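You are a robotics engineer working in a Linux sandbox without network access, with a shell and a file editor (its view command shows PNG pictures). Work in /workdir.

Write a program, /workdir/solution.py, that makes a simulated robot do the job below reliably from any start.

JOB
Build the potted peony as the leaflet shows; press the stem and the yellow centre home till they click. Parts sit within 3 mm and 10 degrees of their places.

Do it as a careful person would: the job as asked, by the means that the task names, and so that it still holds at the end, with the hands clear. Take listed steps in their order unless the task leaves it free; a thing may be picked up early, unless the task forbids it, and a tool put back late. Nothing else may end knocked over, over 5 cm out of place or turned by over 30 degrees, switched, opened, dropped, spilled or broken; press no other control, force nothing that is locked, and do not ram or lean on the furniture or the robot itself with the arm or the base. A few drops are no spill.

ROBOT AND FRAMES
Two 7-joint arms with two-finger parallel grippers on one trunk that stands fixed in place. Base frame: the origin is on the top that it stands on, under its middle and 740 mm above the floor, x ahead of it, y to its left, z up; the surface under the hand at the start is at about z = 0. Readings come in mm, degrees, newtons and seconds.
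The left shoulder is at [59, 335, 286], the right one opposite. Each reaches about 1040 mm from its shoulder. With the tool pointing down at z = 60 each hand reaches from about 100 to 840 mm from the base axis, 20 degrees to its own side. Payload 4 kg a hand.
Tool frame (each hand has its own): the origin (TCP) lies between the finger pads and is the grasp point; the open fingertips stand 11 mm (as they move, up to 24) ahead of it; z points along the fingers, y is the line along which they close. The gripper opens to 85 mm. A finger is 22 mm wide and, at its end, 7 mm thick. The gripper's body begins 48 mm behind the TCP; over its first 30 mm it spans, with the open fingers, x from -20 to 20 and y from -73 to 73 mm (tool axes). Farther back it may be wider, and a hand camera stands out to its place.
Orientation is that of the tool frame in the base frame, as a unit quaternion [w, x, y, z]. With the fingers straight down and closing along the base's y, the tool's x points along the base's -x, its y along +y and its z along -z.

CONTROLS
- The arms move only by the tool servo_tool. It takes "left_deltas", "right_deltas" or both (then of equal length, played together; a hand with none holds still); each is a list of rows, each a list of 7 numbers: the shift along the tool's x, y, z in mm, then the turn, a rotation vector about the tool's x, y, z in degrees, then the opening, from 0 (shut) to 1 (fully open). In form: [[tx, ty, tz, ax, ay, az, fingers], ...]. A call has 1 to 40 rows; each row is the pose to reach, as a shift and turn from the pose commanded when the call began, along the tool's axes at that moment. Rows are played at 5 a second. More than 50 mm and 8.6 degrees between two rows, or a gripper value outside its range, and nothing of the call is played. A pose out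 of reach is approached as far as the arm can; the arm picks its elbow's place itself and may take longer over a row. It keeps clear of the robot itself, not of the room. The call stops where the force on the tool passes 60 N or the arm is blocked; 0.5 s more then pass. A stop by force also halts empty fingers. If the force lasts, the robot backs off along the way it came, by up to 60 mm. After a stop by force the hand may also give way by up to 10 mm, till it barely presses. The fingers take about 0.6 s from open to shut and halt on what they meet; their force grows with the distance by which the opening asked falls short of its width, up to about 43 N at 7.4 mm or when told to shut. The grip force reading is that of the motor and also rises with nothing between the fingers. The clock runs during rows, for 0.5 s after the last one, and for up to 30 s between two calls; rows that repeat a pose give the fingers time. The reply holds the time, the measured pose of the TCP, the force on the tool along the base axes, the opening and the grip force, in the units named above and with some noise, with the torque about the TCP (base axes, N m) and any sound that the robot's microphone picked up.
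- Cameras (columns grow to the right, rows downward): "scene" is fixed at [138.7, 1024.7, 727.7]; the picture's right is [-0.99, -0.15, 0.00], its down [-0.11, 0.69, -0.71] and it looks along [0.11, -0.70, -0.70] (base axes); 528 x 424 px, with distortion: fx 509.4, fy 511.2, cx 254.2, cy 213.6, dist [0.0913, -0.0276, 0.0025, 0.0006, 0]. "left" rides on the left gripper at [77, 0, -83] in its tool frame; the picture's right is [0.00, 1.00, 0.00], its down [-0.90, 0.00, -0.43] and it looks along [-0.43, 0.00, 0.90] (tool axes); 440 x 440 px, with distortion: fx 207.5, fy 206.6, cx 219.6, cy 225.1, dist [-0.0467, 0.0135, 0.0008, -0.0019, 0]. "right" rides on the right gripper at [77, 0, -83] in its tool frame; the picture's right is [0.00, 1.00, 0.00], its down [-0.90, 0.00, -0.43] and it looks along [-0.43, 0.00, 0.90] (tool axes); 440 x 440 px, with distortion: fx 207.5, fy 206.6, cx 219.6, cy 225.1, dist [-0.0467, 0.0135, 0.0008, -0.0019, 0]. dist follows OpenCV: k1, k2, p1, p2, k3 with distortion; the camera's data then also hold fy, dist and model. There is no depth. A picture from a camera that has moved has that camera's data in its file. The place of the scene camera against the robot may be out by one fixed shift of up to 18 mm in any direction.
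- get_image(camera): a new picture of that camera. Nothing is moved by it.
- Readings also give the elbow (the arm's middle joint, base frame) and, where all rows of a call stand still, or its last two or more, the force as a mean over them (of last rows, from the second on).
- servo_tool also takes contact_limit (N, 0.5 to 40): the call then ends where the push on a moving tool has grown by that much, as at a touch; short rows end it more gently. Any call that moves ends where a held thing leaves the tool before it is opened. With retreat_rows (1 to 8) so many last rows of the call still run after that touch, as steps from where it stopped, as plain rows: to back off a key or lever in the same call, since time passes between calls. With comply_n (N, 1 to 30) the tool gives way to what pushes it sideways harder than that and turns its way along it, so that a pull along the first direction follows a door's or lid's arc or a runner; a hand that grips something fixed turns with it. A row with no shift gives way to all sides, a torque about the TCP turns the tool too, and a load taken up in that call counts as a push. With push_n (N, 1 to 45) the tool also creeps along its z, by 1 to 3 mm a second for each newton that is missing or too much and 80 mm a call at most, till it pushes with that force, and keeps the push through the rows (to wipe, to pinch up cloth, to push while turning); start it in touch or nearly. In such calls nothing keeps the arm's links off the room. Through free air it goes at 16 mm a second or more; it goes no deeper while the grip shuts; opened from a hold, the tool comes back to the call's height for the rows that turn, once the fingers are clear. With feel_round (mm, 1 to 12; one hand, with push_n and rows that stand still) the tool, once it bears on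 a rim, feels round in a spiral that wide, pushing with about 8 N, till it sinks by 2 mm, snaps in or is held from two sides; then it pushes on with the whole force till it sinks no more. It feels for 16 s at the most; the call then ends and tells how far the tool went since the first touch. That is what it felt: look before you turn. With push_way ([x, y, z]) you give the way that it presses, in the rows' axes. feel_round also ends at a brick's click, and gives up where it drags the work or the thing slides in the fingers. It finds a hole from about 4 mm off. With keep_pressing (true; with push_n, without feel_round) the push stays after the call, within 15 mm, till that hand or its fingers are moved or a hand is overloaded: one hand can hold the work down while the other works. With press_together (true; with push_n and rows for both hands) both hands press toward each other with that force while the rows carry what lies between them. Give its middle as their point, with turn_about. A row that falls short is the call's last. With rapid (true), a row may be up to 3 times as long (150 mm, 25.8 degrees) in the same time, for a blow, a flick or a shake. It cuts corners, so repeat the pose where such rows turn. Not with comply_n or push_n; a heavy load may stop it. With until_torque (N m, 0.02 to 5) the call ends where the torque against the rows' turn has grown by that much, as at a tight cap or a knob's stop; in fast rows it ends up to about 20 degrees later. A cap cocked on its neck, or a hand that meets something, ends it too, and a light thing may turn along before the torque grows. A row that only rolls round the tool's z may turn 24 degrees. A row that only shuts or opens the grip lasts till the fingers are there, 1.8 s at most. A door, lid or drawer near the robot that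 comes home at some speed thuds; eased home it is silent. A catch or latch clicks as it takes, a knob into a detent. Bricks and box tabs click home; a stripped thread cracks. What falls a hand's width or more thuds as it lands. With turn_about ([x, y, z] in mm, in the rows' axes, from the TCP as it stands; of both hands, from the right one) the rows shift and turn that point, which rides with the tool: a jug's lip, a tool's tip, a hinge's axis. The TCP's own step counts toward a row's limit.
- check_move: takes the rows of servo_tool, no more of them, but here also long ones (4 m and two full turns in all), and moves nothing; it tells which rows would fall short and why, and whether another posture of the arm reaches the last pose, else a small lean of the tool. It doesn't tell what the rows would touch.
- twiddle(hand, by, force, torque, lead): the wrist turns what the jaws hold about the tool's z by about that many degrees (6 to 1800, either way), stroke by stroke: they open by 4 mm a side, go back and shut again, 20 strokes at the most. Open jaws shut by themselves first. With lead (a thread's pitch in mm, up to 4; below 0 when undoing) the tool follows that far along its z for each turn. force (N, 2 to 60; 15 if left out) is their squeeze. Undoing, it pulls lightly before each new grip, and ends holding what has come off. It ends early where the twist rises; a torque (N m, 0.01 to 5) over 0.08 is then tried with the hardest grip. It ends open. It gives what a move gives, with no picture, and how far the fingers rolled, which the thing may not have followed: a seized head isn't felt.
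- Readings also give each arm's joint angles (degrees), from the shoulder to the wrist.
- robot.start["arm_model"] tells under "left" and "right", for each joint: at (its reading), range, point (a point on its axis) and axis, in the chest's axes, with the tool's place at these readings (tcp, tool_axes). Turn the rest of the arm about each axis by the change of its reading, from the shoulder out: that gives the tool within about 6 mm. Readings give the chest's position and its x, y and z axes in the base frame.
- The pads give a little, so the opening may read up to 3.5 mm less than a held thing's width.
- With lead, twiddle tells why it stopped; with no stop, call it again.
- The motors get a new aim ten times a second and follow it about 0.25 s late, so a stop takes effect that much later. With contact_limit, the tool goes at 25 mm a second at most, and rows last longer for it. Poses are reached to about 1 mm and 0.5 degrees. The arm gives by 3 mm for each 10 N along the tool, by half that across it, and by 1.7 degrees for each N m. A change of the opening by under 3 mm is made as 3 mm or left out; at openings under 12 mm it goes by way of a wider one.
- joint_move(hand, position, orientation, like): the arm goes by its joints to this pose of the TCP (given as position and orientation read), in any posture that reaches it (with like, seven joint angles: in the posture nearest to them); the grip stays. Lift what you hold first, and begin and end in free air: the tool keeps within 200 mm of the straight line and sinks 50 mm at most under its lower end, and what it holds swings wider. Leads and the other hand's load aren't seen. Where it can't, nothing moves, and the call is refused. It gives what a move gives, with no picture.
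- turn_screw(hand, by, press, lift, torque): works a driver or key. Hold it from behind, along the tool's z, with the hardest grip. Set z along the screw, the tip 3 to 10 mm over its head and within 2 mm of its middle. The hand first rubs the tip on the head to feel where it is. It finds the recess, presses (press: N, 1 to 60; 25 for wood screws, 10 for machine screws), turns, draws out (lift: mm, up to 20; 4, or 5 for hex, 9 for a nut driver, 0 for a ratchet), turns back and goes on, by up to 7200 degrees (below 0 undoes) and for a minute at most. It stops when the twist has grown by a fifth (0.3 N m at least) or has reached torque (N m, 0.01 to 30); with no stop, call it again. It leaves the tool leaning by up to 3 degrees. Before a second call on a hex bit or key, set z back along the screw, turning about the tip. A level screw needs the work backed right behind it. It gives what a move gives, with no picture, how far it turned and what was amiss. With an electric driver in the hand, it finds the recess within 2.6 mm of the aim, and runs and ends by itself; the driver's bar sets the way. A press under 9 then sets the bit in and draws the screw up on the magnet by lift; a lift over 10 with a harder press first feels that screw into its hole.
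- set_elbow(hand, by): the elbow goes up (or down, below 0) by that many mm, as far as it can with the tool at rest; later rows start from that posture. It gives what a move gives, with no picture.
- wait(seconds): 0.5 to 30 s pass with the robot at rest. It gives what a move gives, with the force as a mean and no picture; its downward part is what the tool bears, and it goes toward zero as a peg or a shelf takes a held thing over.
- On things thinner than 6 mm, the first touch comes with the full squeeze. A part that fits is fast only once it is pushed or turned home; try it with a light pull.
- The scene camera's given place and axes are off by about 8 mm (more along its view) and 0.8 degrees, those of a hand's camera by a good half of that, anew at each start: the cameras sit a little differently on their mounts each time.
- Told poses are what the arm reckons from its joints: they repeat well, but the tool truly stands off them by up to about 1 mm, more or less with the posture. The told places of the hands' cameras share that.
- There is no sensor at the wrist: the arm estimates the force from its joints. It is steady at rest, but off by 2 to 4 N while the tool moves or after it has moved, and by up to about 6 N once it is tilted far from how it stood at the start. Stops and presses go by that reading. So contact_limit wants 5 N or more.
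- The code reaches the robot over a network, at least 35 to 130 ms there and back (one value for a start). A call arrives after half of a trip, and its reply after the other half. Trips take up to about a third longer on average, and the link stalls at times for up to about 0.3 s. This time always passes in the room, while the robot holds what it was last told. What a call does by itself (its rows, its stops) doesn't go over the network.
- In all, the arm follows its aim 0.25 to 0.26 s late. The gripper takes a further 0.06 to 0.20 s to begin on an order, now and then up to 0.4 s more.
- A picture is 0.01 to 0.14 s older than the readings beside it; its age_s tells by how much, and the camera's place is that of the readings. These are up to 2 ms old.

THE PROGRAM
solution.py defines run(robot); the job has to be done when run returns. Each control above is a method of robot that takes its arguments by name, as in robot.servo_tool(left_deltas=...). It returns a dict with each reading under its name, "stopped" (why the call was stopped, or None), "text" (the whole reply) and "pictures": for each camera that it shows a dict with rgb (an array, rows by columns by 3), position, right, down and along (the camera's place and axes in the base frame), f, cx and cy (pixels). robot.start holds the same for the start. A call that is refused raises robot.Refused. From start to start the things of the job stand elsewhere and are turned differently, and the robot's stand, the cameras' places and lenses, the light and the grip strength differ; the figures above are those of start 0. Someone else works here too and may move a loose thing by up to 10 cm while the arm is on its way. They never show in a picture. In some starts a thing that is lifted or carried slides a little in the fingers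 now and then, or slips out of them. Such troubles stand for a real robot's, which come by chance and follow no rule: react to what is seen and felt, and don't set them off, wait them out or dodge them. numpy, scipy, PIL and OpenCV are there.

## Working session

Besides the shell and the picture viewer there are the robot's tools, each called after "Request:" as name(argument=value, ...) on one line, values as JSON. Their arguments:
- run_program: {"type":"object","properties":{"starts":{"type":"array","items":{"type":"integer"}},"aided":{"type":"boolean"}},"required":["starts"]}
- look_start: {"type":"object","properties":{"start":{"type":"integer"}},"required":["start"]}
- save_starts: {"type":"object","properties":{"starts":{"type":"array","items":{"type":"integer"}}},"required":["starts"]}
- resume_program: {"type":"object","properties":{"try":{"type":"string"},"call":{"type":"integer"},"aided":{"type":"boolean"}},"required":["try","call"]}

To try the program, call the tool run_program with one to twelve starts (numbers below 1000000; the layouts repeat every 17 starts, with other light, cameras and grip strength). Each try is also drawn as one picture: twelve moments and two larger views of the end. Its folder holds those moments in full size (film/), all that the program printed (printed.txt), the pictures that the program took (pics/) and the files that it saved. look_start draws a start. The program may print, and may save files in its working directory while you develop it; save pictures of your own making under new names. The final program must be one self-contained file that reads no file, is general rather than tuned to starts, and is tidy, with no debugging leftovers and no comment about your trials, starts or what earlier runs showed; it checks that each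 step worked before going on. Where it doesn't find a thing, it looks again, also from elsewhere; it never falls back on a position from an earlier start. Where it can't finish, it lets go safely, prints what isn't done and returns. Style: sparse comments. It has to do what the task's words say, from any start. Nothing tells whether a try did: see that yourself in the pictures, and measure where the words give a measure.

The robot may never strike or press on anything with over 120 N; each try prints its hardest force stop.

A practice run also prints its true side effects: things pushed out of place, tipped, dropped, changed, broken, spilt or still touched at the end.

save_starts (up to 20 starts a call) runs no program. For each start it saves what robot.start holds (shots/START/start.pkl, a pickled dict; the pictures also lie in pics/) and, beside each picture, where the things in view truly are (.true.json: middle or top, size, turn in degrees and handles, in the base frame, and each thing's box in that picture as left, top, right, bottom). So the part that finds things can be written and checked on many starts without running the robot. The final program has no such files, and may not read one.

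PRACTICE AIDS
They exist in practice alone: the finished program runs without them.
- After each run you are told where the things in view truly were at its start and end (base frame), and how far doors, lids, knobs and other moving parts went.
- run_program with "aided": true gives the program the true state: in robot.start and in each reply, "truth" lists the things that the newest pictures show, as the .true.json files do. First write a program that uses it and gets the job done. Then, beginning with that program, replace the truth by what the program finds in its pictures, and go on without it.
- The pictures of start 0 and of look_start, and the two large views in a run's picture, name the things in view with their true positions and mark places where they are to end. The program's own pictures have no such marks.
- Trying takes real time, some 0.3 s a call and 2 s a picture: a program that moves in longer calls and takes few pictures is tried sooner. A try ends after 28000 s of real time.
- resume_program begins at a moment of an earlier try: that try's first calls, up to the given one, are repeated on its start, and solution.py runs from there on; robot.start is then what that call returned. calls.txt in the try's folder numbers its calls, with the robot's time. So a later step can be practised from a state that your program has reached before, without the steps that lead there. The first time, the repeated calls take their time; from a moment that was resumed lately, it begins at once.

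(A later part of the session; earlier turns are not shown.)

View /workdir/v/a.png

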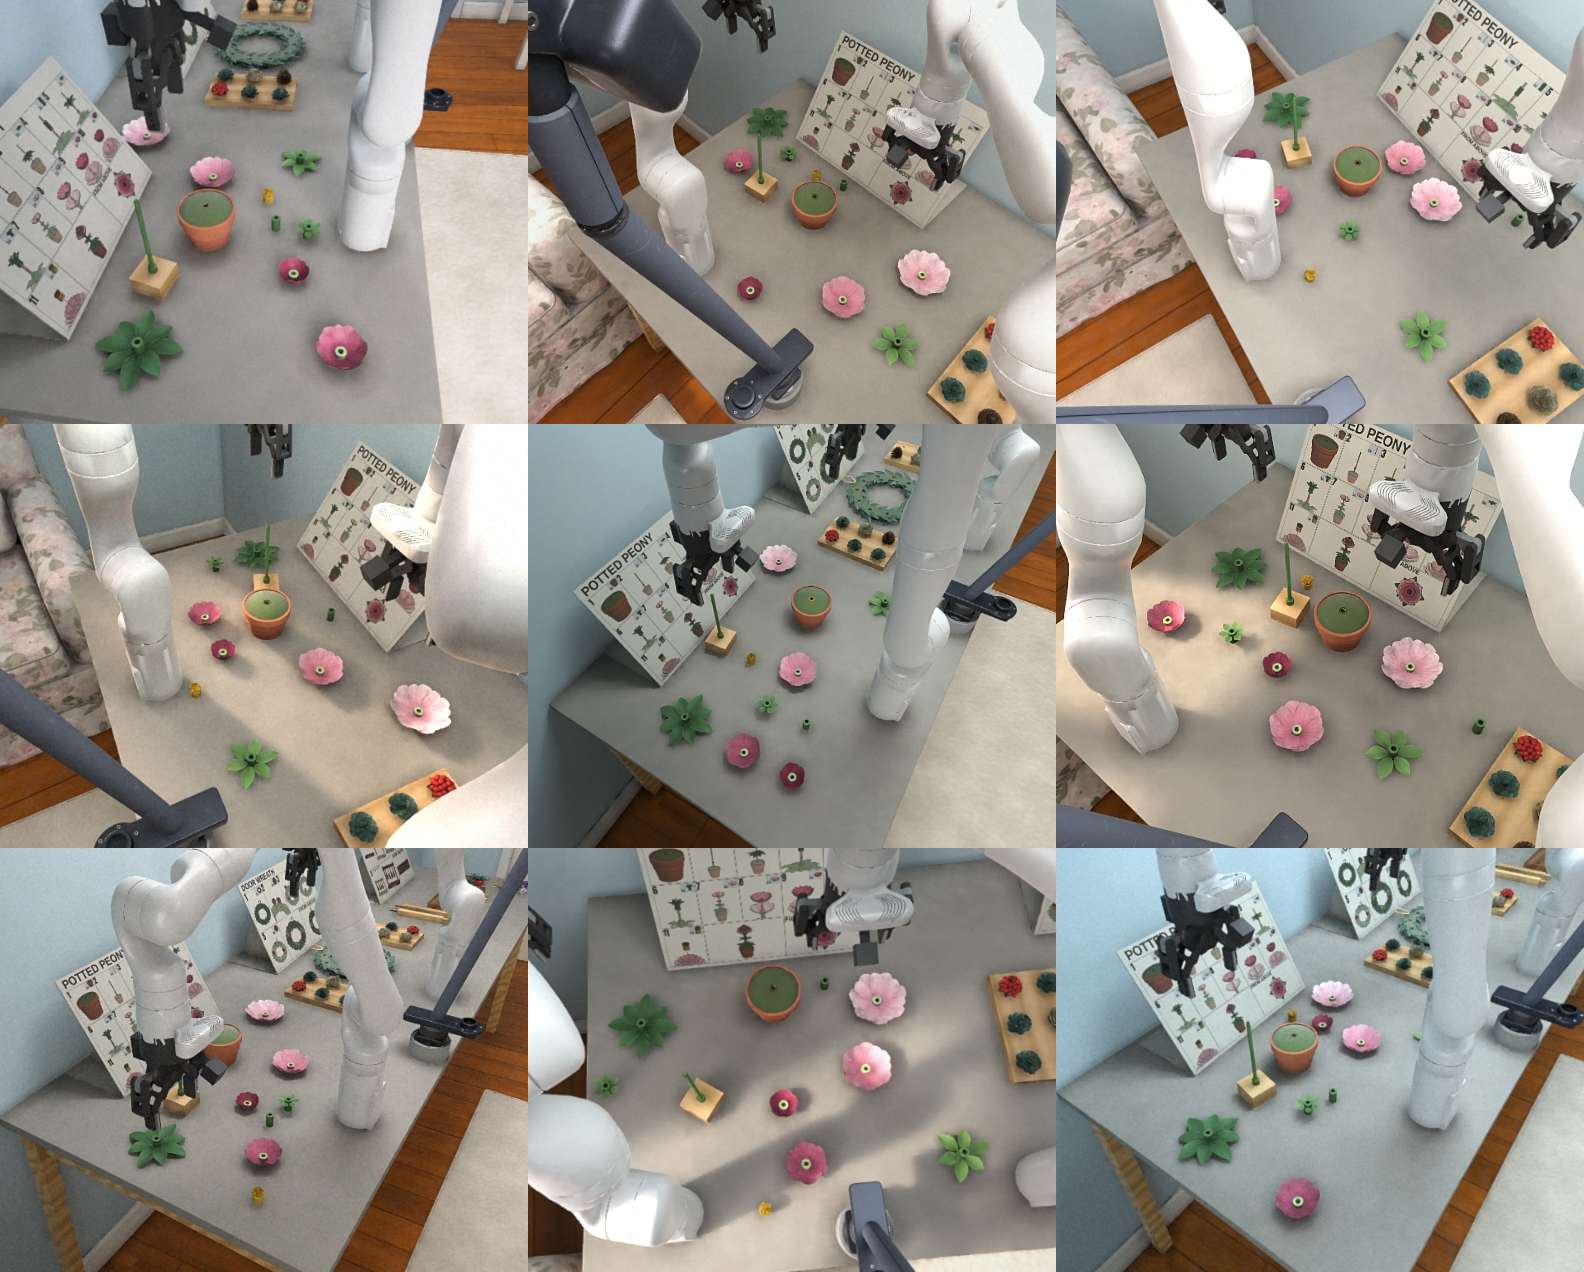

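View /workdir/v/b.png

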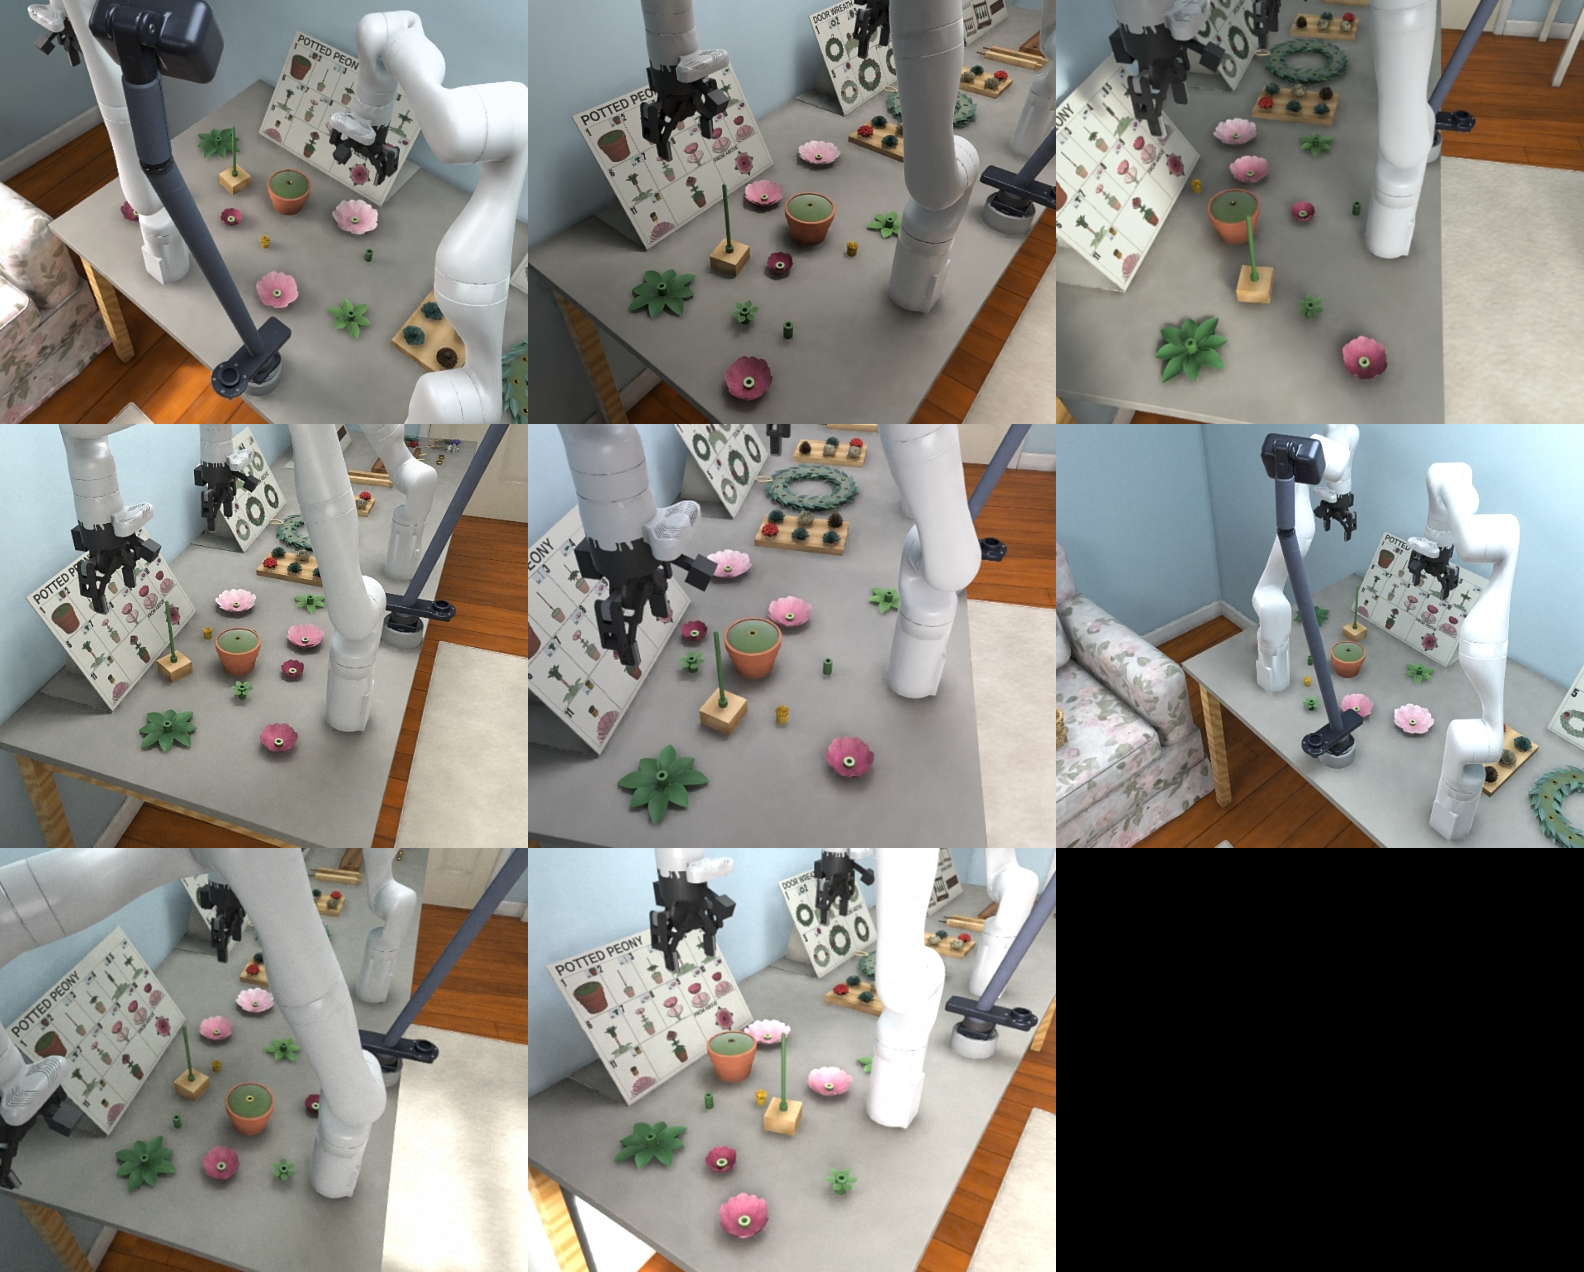

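```bash
cd /workdir; cat > dump2.py <<'E'
import json,glob,pickle
N=['mossy clay pot','flower stem','large leaf ring','green stem sleeve','small leaf ring','green calyx','large petal ring','medium petal ring','small petal ring','tiny petal ring','yellow flower centre','peony leaflet','red berry cluster']
for s in range(17):
    d={}
    for c in ['scene','left','right']:
        for t in json.load(open(f'shots/{s}/pics/000_{c}.true.json'))['things']:
            d[t['name']]=t
    st=pickle.load(open(f'shots/{s}/start.pkl','rb'))
    print(s,' '.join('%4d,%4d|'%tuple(d[n]['centre'][:2]) if n in d else '    -    |' for n in N))
for s in range(17):
    st=pickle.load(open(f'shots/{s}/start.pkl','rb'))
    print(s,st['left_position'],st['left_orientation'],st['right_position'],st['right_orientation'],st['left_joint angles'],st['right_joint angles'], st['pictures']['left']['f'], st['pictures']['left']['rgb'].shape, st['chest position'])
E
python3 dump2.py
cat > lib0.py <<'E'
import numpy as np, cv2, json, pickle
from scipy.spatial.transform import Rotation as Rot

def qR(q): return Rot.from_quat([q[1],q[2],q[3],q[0]]).as_matrix()
def Rq(R):
    q=Rot.from_matrix(R).as_quat(); return [float(q[3]),float(q[0]),float(q[1]),float(q[2])]
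DOWN=np.array([[-1,0,0],[0,1,0],[0,0,-1.]])
def rz(d): return Rot.from_euler('z',d,degrees=True).as_matrix()
def ry(d): return Rot.from_euler('y',d,degrees=True).as_matrix()
def rx(d): return Rot.from_euler('x',d,degrees=True).as_matrix()
CAMP=np.array([77.,0,-83])
class Bot:
    def __init__(s,robot):
        s.r=robot; s.last=robot.start; s.g={h:min(1,robot.start[h+'_opening']/85) for h in('left','right')}; s.n=0
    def pose(s,h): return np.array(s.last[h+'_position'],float),qR(s.last[h+'_orientation'])
    def rows(s,h,p,R,g,step=40,astep=8):
        p0,R0=s.pose(h)
        d=R0.T@(np.array(p,float)-p0); a=Rot.from_matrix(R0.T@R).as_rotvec(degrees=True)
        n=int(max(1,np.ceil(np.linalg.norm(d)/step),np.ceil(np.linalg.norm(a)/astep)))
        return [[*map(float,d*k/n),*map(float,a*k/n),float(g)] for k in range(1,n+1)]
    def move(s,h,p,R=None,g=None,step=40,astep=8,hold=0,**kw):
        if R is None: R=s.pose(h)[1]
        if g is not None: s.g[h]=g
        rows=s.rows(h,p,R,s.g[h],step,astep)
        rows+= [rows[-1]]*hold
        s.last=s.r.servo_tool(**{h+'_deltas':rows[:40]},**kw)
        return s.last
    def snap(s,cam,name):
        r=s.r.get_image(camera=cam); pic=r['pictures'][cam]
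        pickle.dump(dict(pic=pic,rd={k:v for k,v in r.items() if k!='pictures'}),open(name+'.pkl','wb'))
        cv2.imwrite(name+'.png',pic['rgb'][...,::-1]); return pic
    def look(s,h,target,dist,az,el):
        """camera looks at target from dist, heading az, pitched el below the horizon"""
        R=rz(az)@ry(-(90-el-25.4))@DOWN
        v=R@np.array([-0.429,0,0.9033])
        c=np.array(target)-v*dist
        return s.move(h,c-R@CAMP,R,hold=1)
E
cat > e1.py <<'E'
def run(robot):
    b=Bot(robot)
    T={t['name']:t for t in robot.start['truth']}
    print(T.keys())
    L=np.array([650,370,133.])
    r=b.look('left',L,330,0,45); print(r['text'], r.keys(), r['pictures'].keys())
    b.snap('left','leaf_all')
    for i,(dz,dx) in enumerate([(65,25),(-15,-25)]):
        for j,dy in enumerate([140,50,-50,-140]):
            b.look('left',np.array([625+dx,370+dy,133+dz]),175,0,38)
            b.snap('left',f'leaf_{i}{j}')
            print(b.last['left_position'],b.last['stopped'])
E
cat lib0.py e1.py > solution.py
```

```text
0  349, 380|  417, 503|  403, 634|  224, 341|  197, 136|  161, 355|  565,  92|  378, 214|   90, 595|  177, 454|  250, 263|     -    |  428, -97|
1  342, 220|  309, 369|  486, 529|  460, 226|  227,-122|  434, 394|  395, -60|  223,  22|  323, 466|   95, 180|  435, 295|  594, 220|  378,-247|
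2  345, 384|  268, 521|  322, 660|  584, 110|  255,  25|  256, 278|  466, 242|  477, 369|  159, 432|  157, 569|  131, 238|     -    |  428, -97|
3  330, 380|  382, 491|  421, 630|  479, 343|  158,  90|  299, 621|  504,  48|  377, 214|  210, 463|  209, 346|  119, 272|     -    |  428, -97|
4  340, 199|  498, 398|  441, 616|  193, 484|  183,  56|  294, 493|  526,  66|  280, 372|  280, 612|  162, 602|  399, 403|  644, 370|  428, -97|
5  427, 192|  406, 307|  425, 470|  420,-114|  292, -30|  284, 350|  448,  44|  215, 125|  231, 480|  287, 237|  482, 326|  641, 260|  428,-197|
6  444, 305|  418, 508|  383, 641|  212, 461|  183,  15|  202, 392|  451,  63|  272, 247|  171, 559|  286, 432|  126, 657|     -    |  428, -97|
7  451, 118|  261, 273|  431, 386|  481,  12|  118,-202|  307, 453|  434, -89|  295, -47|  125,  89|  240, 119|   52, 171|  648, 124|     -    |
8  377, 377|  383, 504|  380, 650|  239, 424|  150, 123|  263, 480|  445, 126|  283, 237|  154, 659|  397, 239|  478, 257|     -    |  428, -97|
9  397, 246|  358, 397|  440, 536|  391,  -7|  230, -65|  229, 481|  463,  81|  168,  90|  114, 508|  257, 315|  257, 203|  644, 270|  428,-197|
10  316, 320|  388, 494|  431, 636|  183, 561|  191, 182|  264, 585|  474,  57|  472, 287|  173, 677|  297, 442|  209, 311|     -    |  428, -97|
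11  381, 360|  301, 502|  377, 645|  133, 256|  265,  30|  187, 538|  476,  35|  401, 177|   79, 619|  248, 290|  509, 251|     -    |  428, -97|
12  345, 251|  478, 327|  401, 505|  347, 148|  266, -72|  294, 352|  450,  15|  222, 105|  169, 459|  214, 235|  464, 172|  638, 289|  428,-197|
13  360, 351|  379, 491|  434, 638|  217, 341|  117,  97|  471, 389|  496,  53|  318, 201|  153, 544|  498, 296|  278, 474|     -    |  428, -97|
14  263, 217|  405, 322|  371, 498|  196, 317|  417,  56|   64, 169|  235, -69|  155,  74|     -    |  228, 566|  125, 252|  594, 220|  378,-247|
15  263, 247|  427, 195|  439, 416|  416, 307|  254,  -3|  155, 358|  380,-164|  443, -12|  283, 380|  127, 163|  395, 116|  644, 170|  428,-297|
16  404, 399|  216, 477|  380, 663|  367, 521|  150, 197|   45, 563|  423, 241|  196, 335|  134, 704|  240, 631|  289, 451|     -    |  378, -47|
0 [354.4, 480.9, 358.4] [0.0, 0.0, 1.0, 0.0] [376.3, 1.2, 341.6] [0.0, 0.0, 1.0, 0.0] [-8.4, 2.1, 19.9, 95.0, -0.7, 83.0, -151.6] [46.6, 20.1, 0.7, 75.3, -0.2, 84.6, 134.1] 207.5 (440, 440, 3) [0.0, -0.1, 285.8]
1 [387.2, 479.4, 350.2] [0.0, 0.001, 1.0, 0.0] [375.3, 26.2, 308.7] [0.0, 0.0, 1.0, 0.0] [-1.6, 6.4, 26.4, 92.2, -2.8, 82.0, -151.7] [50.8, 23.2, 3.8, 76.8, -1.5, 80.1, 133.0] 207.5 (440, 440, 3) [0.2, 0.0, 286.0]
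2 [168.3, 662.9, 350.7] [0.0, -0.001, 1.0, 0.0] [370.9, 63.9, 297.5] [0.0, 0.0, 1.0, 0.0] [-52.3, 5.0, 22.1, 93.5, -1.9, 81.9, -105.5] [51.6, 27.1, 0.1, 72.6, -0.1, 80.2, 128.5] 207.5 (440, 440, 3) [0.1, -0.2, 285.8]
3 [355.0, 452.8, 367.4] [0.001, 0.0, 1.0, 0.0] [374.2, 35.0, 341.8] [-0.001, 0.0, 1.0, -0.001] [-16.1, 0.7, 6.8, 94.7, -0.1, 84.5, -157.1] [50.2, 23.6, 1.7, 70.0, -0.7, 86.5, 131.5] 207.5 (440, 440, 3) [0.0, 0.0, 285.7]
4 [408.2, 475.9, 362.4] [0.0, 0.0, 1.0, 0.0] [375.2, 23.7, 357.2] [0.0, 0.0, 1.0, 0.0] [13.3, 10.0, 44.3, 87.8, -7.0, 85.1, -148.8] [50.7, 22.2, 4.1, 69.4, -1.5, 88.4, 133.2] 207.5 (440, 440, 3) [0.0, 0.0, 285.6]
5 [426.3, 423.0, 297.2] [0.001, 0.0, 1.0, 0.0] [375.2, 35.8, 349.9] [0.001, -0.002, 1.0, -0.002] [36.6, 16.9, 66.8, 98.2, -16.1, 75.5, -146.6] [52.8, 23.6, 5.9, 68.6, -2.2, 88.0, 132.9] 207.5 (440, 440, 3) [-0.0, -0.1, 285.8]
6 [207.2, 781.6, 284.0] [0.0, 0.0, 1.0, 0.0] [375.6, 24.0, 376.1] [0.0, 0.0, 1.0, 0.0] [-53.8, 24.9, 28.5, 81.1, -11.9, 76.9, -97.3] [49.0, 22.3, 1.5, 65.8, -0.6, 91.9, 132.3] 207.5 (440, 440, 3) [-0.1, -0.1, 285.8]
7 [406.8, 476.7, 357.5] [0.0, 0.001, 1.0, 0.0] [375.5, 13.6, 375.8] [0.0, 0.001, 1.0, 0.001] [15.3, 10.2, 47.0, 88.8, -7.5, 84.3, -147.8] [49.0, 21.1, 2.9, 67.6, -1.1, 91.3, 133.6] 207.5 (440, 440, 3) [-0.1, 0.1, 285.9]
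8 [377.4, 577.1, 341.4] [0.001, 0.0, 1.0, 0.0] [375.3, 25.1, 303.7] [0.0, 0.0, 1.0, 0.0] [-25.6, 12.4, 16.0, 86.3, -3.4, 81.7, -138.3] [48.3, 23.3, 0.0, 77.6, 0.0, 79.2, 131.8] 207.5 (440, 440, 3) [0.0, -0.0, 285.9]
9 [164.8, 653.5, 342.7] [0.0, 0.0, 1.0, -0.001] [372.4, 53.2, 279.3] [0.0, 0.0, 1.0, 0.0] [-95.9, 5.4, -26.1, 94.9, 2.4, 80.3, -110.5] [51.7, 26.6, 1.6, 76.9, -0.8, 76.5, 130.0] 207.5 (440, 440, 3) [0.0, 0.1, 286.0]
10 [425.3, 535.4, 292.7] [0.0, 0.0, 1.0, 0.0] [375.7, 16.0, 313.9] [0.0, 0.0, 1.0, 0.0] [-3.1, 17.6, 35.9, 91.0, -10.6, 74.8, -139.5] [47.5, 22.1, 0.1, 77.4, 0.0, 80.4, 132.6] 207.5 (440, 440, 3) [0.1, -0.0, 285.9]
11 [421.3, 457.7, 356.4] [0.0, 0.0, 1.0, 0.0] [374.8, 31.4, 286.4] [0.0, 0.0, 1.0, 0.0] [3.4, 9.9, 28.2, 87.4, -4.7, 83.9, -155.0] [48.7, 24.3, 0.0, 79.1, 0.0, 76.6, 131.2] 207.5 (440, 440, 3) [-0.0, -0.2, 285.9]
12 [448.4, 532.8, 347.2] [0.0, 0.0, 1.0, 0.0] [451.8, 86.5, 292.4] [0.0, 0.0, 1.0, 0.0] [1.4, 19.7, 42.7, 79.5, -13.2, 85.9, -139.4] [47.1, 37.7, 1.2, 55.3, -0.8, 86.9, 133.8] 207.5 (440, 440, 3) [-0.0, -0.0, 285.8]
13 [417.4, 626.0, 307.7] [0.0, 0.001, 1.0, 0.001] [375.9, 24.6, 310.5] [0.0, 0.001, 1.0, -0.001] [-24.8, 22.1, 22.6, 79.9, -8.4, 79.6, -132.5] [50.7, 23.1, 3.8, 76.6, -1.5, 80.4, 133.0] 207.5 (440, 440, 3) [0.0, 0.1, 285.6]
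14 [456.6, 472.3, 312.1] [0.0, 0.001, 1.0, -0.001] [374.9, 35.3, 348.8] [0.002, -0.003, 1.0, 0.001] [20.0, 21.2, 57.4, 88.3, -18.1, 80.4, -141.2] [50.2, 23.4, 1.8, 69.1, -0.6, 87.4, 131.7] 207.5 (440, 440, 3) [-0.1, 0.0, 285.7]
15 [458.3, 596.9, 298.6] [0.0, 0.0, 1.0, 0.0] [374.0, 43.9, 317.3] [0.0, 0.001, 1.0, 0.0] [-15.0, 25.2, 30.0, 78.2, -12.5, 79.8, -135.1] [50.7, 24.8, 1.4, 72.7, -0.6, 82.5, 130.6] 207.5 (440, 440, 3) [0.1, -0.0, 285.7]
16 [395.3, 495.9, 302.9] [0.001, 0.0, 1.0, 0.001] [375.5, 22.6, 255.3] [0.0, 0.001, 1.0, 0.0] [-0.1, 10.2, 31.8, 97.3, -5.6, 74.0, -146.9] [46.5, 24.8, -2.3, 84.3, 1.0, 70.9, 131.0] 207.5 (440, 440, 3) [-0.1, 0.1, 285.8]
```

Request:
look_start(start=4)

```text
t: 0.0
left_position: [408.2, 475.9, 362.4]
left_orientation: [0.0, 0.0, 1.0, 0.0]
left_wrist_force: [0.0, 0.0, 0.0]
left_torque: [0.0, 0.0, 0.0]
left_opening: 85.1
left_gripper_force: 0.1
left_joint angles: [13.3, 10.0, 44.3, 87.8, -7.0, 85.1, -148.8]
left_elbow: [137.0, 318.9, 699.0]
right_position: [375.2, 23.7, 357.2]
right_orientation: [0.0, 0.0, 1.0, 0.0]
right_wrist_force: [0.0, 0.0, 0.0]
right_torque: [0.0, 0.0, 0.0]
right_opening: 85.1
right_gripper_force: 0.0
right_joint angles: [50.7, 22.2, 4.1, 69.4, -1.5, 88.4, 133.2]
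right_elbow: [165.2, -210.0, 675.0]
chest position: [0.0, 0.0, 285.6]
chest axes: [[1.0, 0.0, 0.0], [0.0, 1.0, 0.0], [0.0, 0.0, 1.0]]
pictures: runs/002_start4/pics/000_scene.png, runs/002_start4/pics/000_right.png, runs/002_start4/pics/000_left.png
```

```bash
cd /workdir; cat > e1.py <<'E'
def run(robot):
    b=Bot(robot)
    b.move('right',[350,-350,350],DOWN)
    L=np.array([620,124,133.])
    r=b.look('left',L,300,0,40); print(r['text'], r.keys(), r['pictures'].keys())
    b.snap('left','leaf_all')
    for i,(dz,dx) in enumerate([(60,25),(-25,-25)]):
        for j,dy in enumerate([140,50,-50,-140] if i==0 else [-140,-50,50,140]):
            b.look('left',np.array([620+dx,124+dy,133+dz]),165,0,38)
            b.snap('left',f'leaf_{i}{j}')
            print(b.last['left_position'],b.last['stopped'])
E
cat lib0.py e1.py > solution.py
```

```text
(no output)
```

Request:
run_program(starts=[7], aided=true)

```text
start 7: the program ran to its end; ended at 20 s after 19 calls; force stops 0; side effects: none; picture: runs/003_start7/film.png
truly, at the start (base frame, mm): mossy clay pot middle [451.0, 118.0, 41.0], turned -128.0 degrees; large leaf ring middle [431.0, 386.0, 11.0], turned -98.0 degrees; green stem sleeve middle [481.0, 12.0, 15.0], turned 64.0 degrees; small leaf ring middle [118.0, -202.0, 11.0], turned -75.0 degrees; green calyx middle [307.0, 453.0, 15.0], turned -179.0 degrees; large petal ring middle [434.0, -89.0, 13.0], turned 177.0 degrees; medium petal ring middle [295.0, -47.0, 14.0], turned -6.0 degrees; small petal ring middle [125.0, 89.0, 14.0], turned -176.0 degrees; tiny petal ring middle [240.0, 119.0, 12.0], turned -77.0 degrees; flower stem middle [261.0, 273.0, 104.0], turned -126.0 degrees; yellow flower centre middle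 [52.0, 171.0, 13.0], turned -83.0 degrees; peony leaflet middle [648.0, 124.0, 133.0], turned -90.0 degrees; drilled block middle [261.0, 273.0, 17.0], turned -126.0 degrees
truly, at the end (base frame, mm): mossy clay pot middle [451.0, 118.0, 41.0], turned -128.0 degrees; large leaf ring middle [431.0, 386.0, 11.0], turned -98.0 degrees; green stem sleeve middle [481.0, 12.0, 15.0], turned 64.0 degrees; small leaf ring middle [118.0, -202.0, 11.0], turned -75.0 degrees; green calyx middle [307.0, 453.0, 15.0], turned -179.0 degrees; large petal ring middle [434.0, -89.0, 13.0], turned 177.0 degrees; medium petal ring middle [295.0, -47.0, 14.0], turned -6.0 degrees; small petal ring middle [125.0, 89.0, 14.0], turned -176.0 degrees; tiny petal ring middle [240.0, 119.0, 12.0], turned -77.0 degrees; flower stem middle [261.0, 273.0, 104.0], turned -126.0 degrees; yellow flower centre middle [52.0, 171.0, 13.0], turned -83.0 degrees; peony leaflet middle [648.0, 124.0, 133.0], turned -90.0 degrees; teal succulent middle [350.0, -347.0, 25.0], turned -16.0 degrees; cream rose middle [350.0, -423.0, 26.0], turned 21.0 degrees; red berry cluster middle [428.0, -347.0, 26.0], turned 58.0 degrees; teal succulent middle [272.0, -347.0, 25.0], turned -90.0 degrees
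t: 7.2
left_position: [494.2, 123.5, 281.7]
left_orientation: [0.211, -0.001, 0.977, -0.001]
left_wrist_force: [1.9, -0.5, 0.9]
left_torque: [-0.13, 0.34, 0.12]
left_opening: 85.1
left_gripper_force: 0.1
left_joint angles: [92.6, 36.2, 94.2, 105.4, -41.8, 56.0, -168.2]
left_elbow: [61.1, 76.0, 622.0]
right_position: [350.2, -350.4, 350.5]
right_orientation: [0.001, 0.001, 1.0, 0.001]
right_wrist_force: [0.0, 0.8, 1.8]
right_torque: [-0.22, 0.16, -0.12]
right_opening: 85.1
right_gripper_force: 0.0
right_joint angles: [61.6, -8.6, 57.9, 102.6, 7.2, 82.0, 175.0]
right_elbow: [39.8, -384.1, 703.0]
left joints allow a turn about the tool's z of: [360.0, -20.0]
chest position: [-0.1, 0.1, 285.9]
chest axes: [[1.0, -0.0001, 0.0], [0.0001, 1.0, 0.0], [0.0, 0.0, 1.0]] dict_keys(['stopped', 'text', 't', 'left_position', 'left_orientation', 'left_wrist_force', 'left_torque', 'left_opening', 'left_gripper_force', 'left_joint angles', 'left_elbow', 'right_position', 'right_orientation', 'right_wrist_force', 'right_torque', 'right_opening', 'right_gripper_force', 'right_joint angles', 'right_elbow', "left joints allow a turn about the tool's z of", 'chest position', 'chest axes', 'truth', 'pictures']) dict_keys([])
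[622.2, 264.6, 255.8] None
[620.7, 173.3, 254.4] None
[620.4, 73.8, 254.9] None
[620.3, -15.5, 255.5] None
[571.0, -15.2, 170.2] None
[571.8, 73.5, 169.7] None
[570.4, 174.5, 170.2] None
[571.8, 263.8, 169.5] None
```

```bash
cd /workdir; ls runs/003_start7 runs/003_start7/pics; cat runs/003_start7/calls.txt | head; python3 -c "
import cv2,numpy as np
d='runs/003_start7/'
L=lambda n: cv2.rotate(cv2.imread(d+n+'.png'),cv2.ROTATE_180)
cv2.imwrite('v/a.png',cv2.resize(L('leaf_all'),None,fx=3,fy=3,interpolation=cv2.INTER_CUBIC))
cv2.imwrite('v/b.png',np.vstack([np.hstack([L(f'leaf_{i}{j}') for j in range(4)]) for i in range(2)]))
"
```

```text
runs/003_start7:
calls.txt
film
film.png
leaf_00.pkl
leaf_00.png
leaf_01.pkl
leaf_01.png
leaf_02.pkl
leaf_02.png
leaf_03.pkl
leaf_03.png
leaf_10.pkl
leaf_10.png
leaf_11.pkl
leaf_11.png
leaf_12.pkl
leaf_12.png
leaf_13.pkl
leaf_13.png
leaf_all.pkl
leaf_all.png
pics
printed.txt
solution.py

runs/003_start7/pics:
000_left.json
000_left.png
000_right.json
000_right.png
000_scene.json
000_scene.png
004_left.json
004_left.png
006_left.json
006_left.png
008_left.json
008_left.png
010_left.json
010_left.png
013_left.json
013_left.png
015_left.json
015_left.png
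017_left.json
017_left.png
019_left.json
019_left.png
022_left.json
022_left.png
1 3.4 s servo_tool
2 7.2 s servo_tool
3 7.2 s get_image
4 9.0 s servo_tool
5 9.1 s get_image
6 10.5 s servo_tool
7 10.6 s get_image
8 12.0 s servo_tool
9 12.1 s get_image
10 13.5 s servo_tool
```

View /workdir/v/a.png

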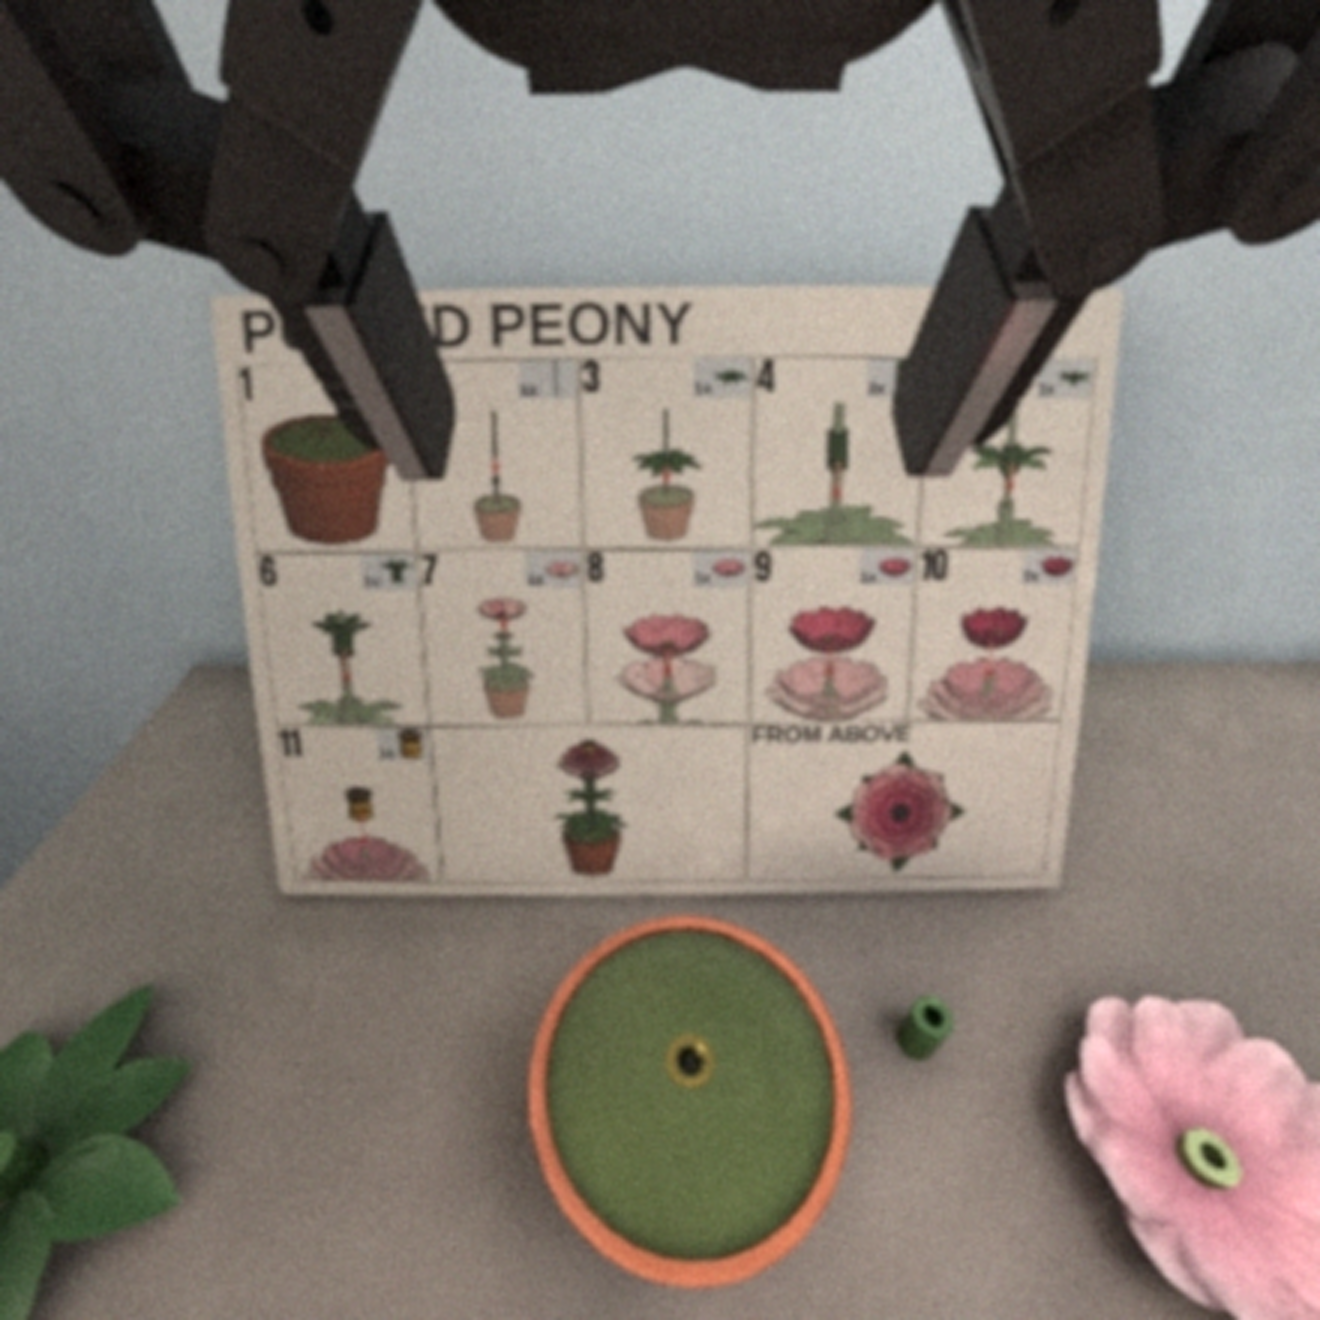

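View /workdir/v/b.png

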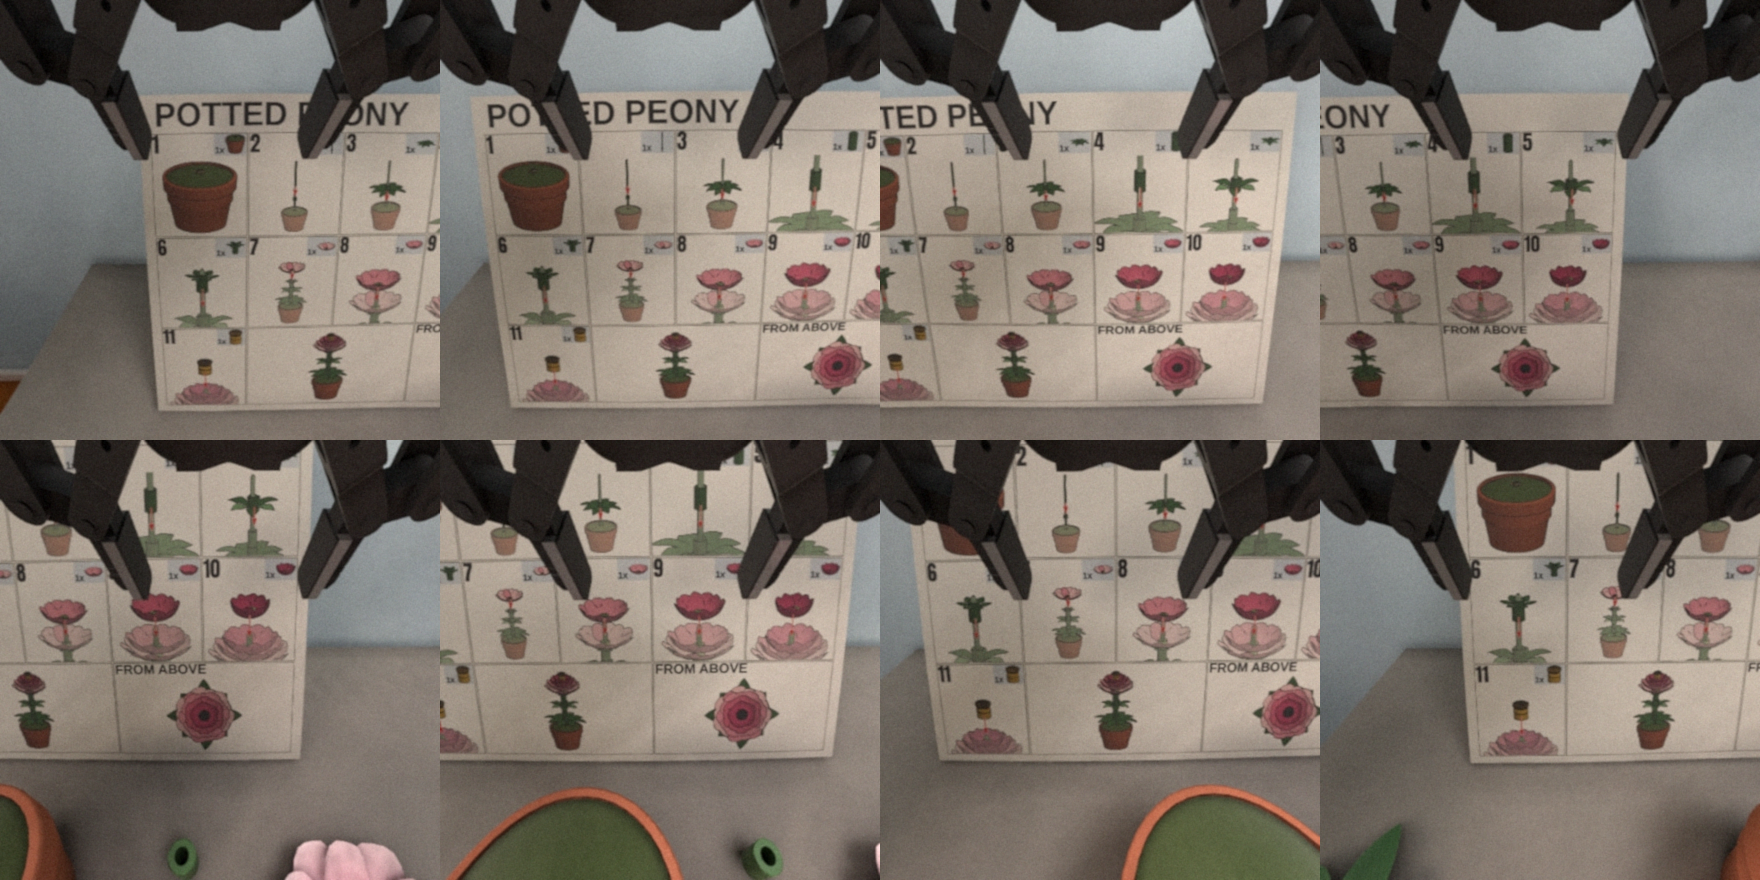

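View /workdir/runs/003_start7/film.png

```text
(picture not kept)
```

```bash
cd /workdir; cat > e2.py <<'E'
def run(robot):
    b=Bot(robot)
    T={t['name']:t for t in robot.start['truth']}
    def views(h,name,az):
        c=np.array(T[name]['centre'],float); top=T[name]['foot_top_z'][1]
        n=name.replace(' ','_')
        R=rz(az)@DOWN
        cam=np.array([c[0],c[1],top+118])
        p=cam-R@CAMP
        q=b.pose(h)[0]
        b.move(h,[q[0],q[1],max(q[2],260)])
        b.move(h,[p[0],p[1],260],R,g=1)
        b.move(h,p,R,hold=1); b.snap(h,n+'_top')
        p=np.array([c[0],c[1],top+30])
        b.move(h,p,R,hold=1); b.snap(h,n+'_over')
        b.move(h,p+[0,0,60],R)
        print(name,b.last['stopped'],b.last[h+'_position'],b.last[h+'_joint angles'])
    b.move('right',[350,-350,350],DOWN)
    for n,az in [('large leaf ring',20),('green calyx',40),('flower stem',0),('mossy clay pot',-10),('tiny petal ring',-50)]: views('left',n,az)
    b.move('left',[350,450,350],DOWN)
    for n,az in [('green stem sleeve',20),('large petal ring',20),('medium petal ring',30),('small petal ring',60),('yellow flower centre',80)]: views('right',n,az)
    views('right','small leaf ring',80)
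E
cat lib0.py e2.py > solution.py
```

```text
(no output)
```

Request:
run_program(starts=[7], aided=true)

```text
start 7: the program ran to its end; ended at 80 s after 79 calls; force stops 0; side effects: none; picture: runs/004_start7/film.png
truly, at the start (base frame, mm): mossy clay pot middle [451.0, 118.0, 41.0], turned -128.0 degrees; large leaf ring middle [431.0, 386.0, 11.0], turned -98.0 degrees; green stem sleeve middle [481.0, 12.0, 15.0], turned 64.0 degrees; small leaf ring middle [118.0, -202.0, 11.0], turned -75.0 degrees; green calyx middle [307.0, 453.0, 15.0], turned -179.0 degrees; large petal ring middle [434.0, -89.0, 13.0], turned 177.0 degrees; medium petal ring middle [295.0, -47.0, 14.0], turned -6.0 degrees; small petal ring middle [125.0, 89.0, 14.0], turned -176.0 degrees; tiny petal ring middle [240.0, 119.0, 12.0], turned -77.0 degrees; flower stem middle [261.0, 273.0, 104.0], turned -126.0 degrees; yellow flower centre middle [52.0, 171.0, 13.0], turned -83.0 degrees; peony leaflet middle [648.0, 124.0, 133.0], turned -90.0 degrees; drilled block middle [261.0, 273.0, 17.0], turned -126.0 degrees
truly, at the end (base frame, mm): mossy clay pot middle [451.0, 118.0, 41.0], turned -128.0 degrees; large leaf ring middle [431.0, 386.0, 11.0], turned -98.0 degrees; green stem sleeve middle [481.0, 12.0, 15.0], turned 64.0 degrees; small leaf ring middle [118.0, -202.0, 11.0], turned -75.0 degrees; large petal ring middle [434.0, -89.0, 13.0], turned 177.0 degrees; medium petal ring middle [295.0, -47.0, 14.0], turned -6.0 degrees; small petal ring middle [125.0, 89.0, 14.0], turned -176.0 degrees; tiny petal ring middle [240.0, 119.0, 12.0], turned -77.0 degrees; flower stem middle [261.0, 273.0, 104.0], turned -126.0 degrees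; yellow flower centre middle [52.0, 171.0, 13.0], turned -83.0 degrees; teal succulent middle [350.0, -347.0, 25.0], turned -16.0 degrees; drilled board middle [350.0, -385.0, 9.0], turned -90.0 degrees; cream rose middle [350.0, -423.0, 26.0], turned 21.0 degrees; red berry cluster middle [428.0, -347.0, 26.0], turned 58.0 degrees; drilled block middle [261.0, 273.0, 17.0], turned -126.0 degrees; teal succulent middle [428.0, -423.0, 25.0], turned 95.0 degrees
large leaf ring None [431.5, 387.0, 111.7] [21.0, 29.3, 41.6, 117.1, -28.2, 43.9, -162.2]
green calyx None [307.1, 453.7, 119.8] [27.5, 27.0, 72.8, 134.3, -38.6, 44.0, -146.4]
flower stem None [261.1, 272.9, 291.2] [105.5, 36.2, 135.9, 121.7, -24.3, 85.9, -142.0]
mossy clay pot None [451.2, 117.8, 172.6] [73.9, 50.5, 83.7, 100.2, -51.5, 78.9, -150.3]
tiny petal ring None [240.8, 119.2, 113.8] [106.6, 37.5, 84.3, 134.6, -49.4, 53.2, -118.8]
green stem sleeve None [504.0, -44.5, 243.0] [175.7, -55.7, 95.7, 75.6, 55.3, 93.2, 124.9]
large petal ring None [433.6, -88.3, 117.0] [167.7, -62.3, 96.4, 104.2, 64.1, 77.9, 112.5]
medium petal ring None [345.0, -36.4, 172.7] [175.5, -53.7, 91.6, 107.5, 55.7, 77.9, 109.6]
small petal ring None [331.2, -20.0, 258.6] [175.2, -42.1, 90.8, 98.8, 42.8, 81.4, 120.1]
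yellow flower centre None [325.9, -16.1, 257.2] [175.2, -38.3, 94.3, 100.0, 39.8, 76.9, 123.4]
small leaf ring None [128.3, -143.7, 133.9] [173.7, -24.5, 87.3, 144.9, 37.6, 42.5, 144.0]
```

```bash
cd /workdir; cat > mont.py <<'E'
import cv2,numpy as np,sys
def mont(files,out,cols=4,scale=1,crop=None,label=True):
    ims=[]
    for f in files:
        im=cv2.imread(f) if isinstance(f,str) else f
        if crop: im=im[crop[1]:crop[3],crop[0]:crop[2]]
        im=cv2.resize(im,None,fx=scale,fy=scale,interpolation=cv2.INTER_CUBIC)
        if label and isinstance(f,str): cv2.putText(im,f.split('/')[-1][:-4],(3,14),0,0.45,(0,255,255),1)
        ims.append(im)
    H=max(i.shape[0] for i in ims);W=max(i.shape[1] for i in ims)
    ims=[cv2.copyMakeBorder(i,0,H-i.shape[0],0,W-i.shape[1],0) for i in ims]
    while len(ims)%cols: ims.append(ims[0]*0)
    cv2.imwrite(out,np.vstack([np.hstack(ims[r:r+cols]) for r in range(0,len(ims),cols)]))
E
python3 -c "
from mont import *
d='runs/004_start7/'
mont([d+n+s+'.png' for n in ['large_leaf_ring','green_calyx','flower_stem','mossy_clay_pot','tiny_petal_ring','large_petal_ring'] for s in('_top','_over')],'v/a.png',4)
"
```

```text
(no output)
```

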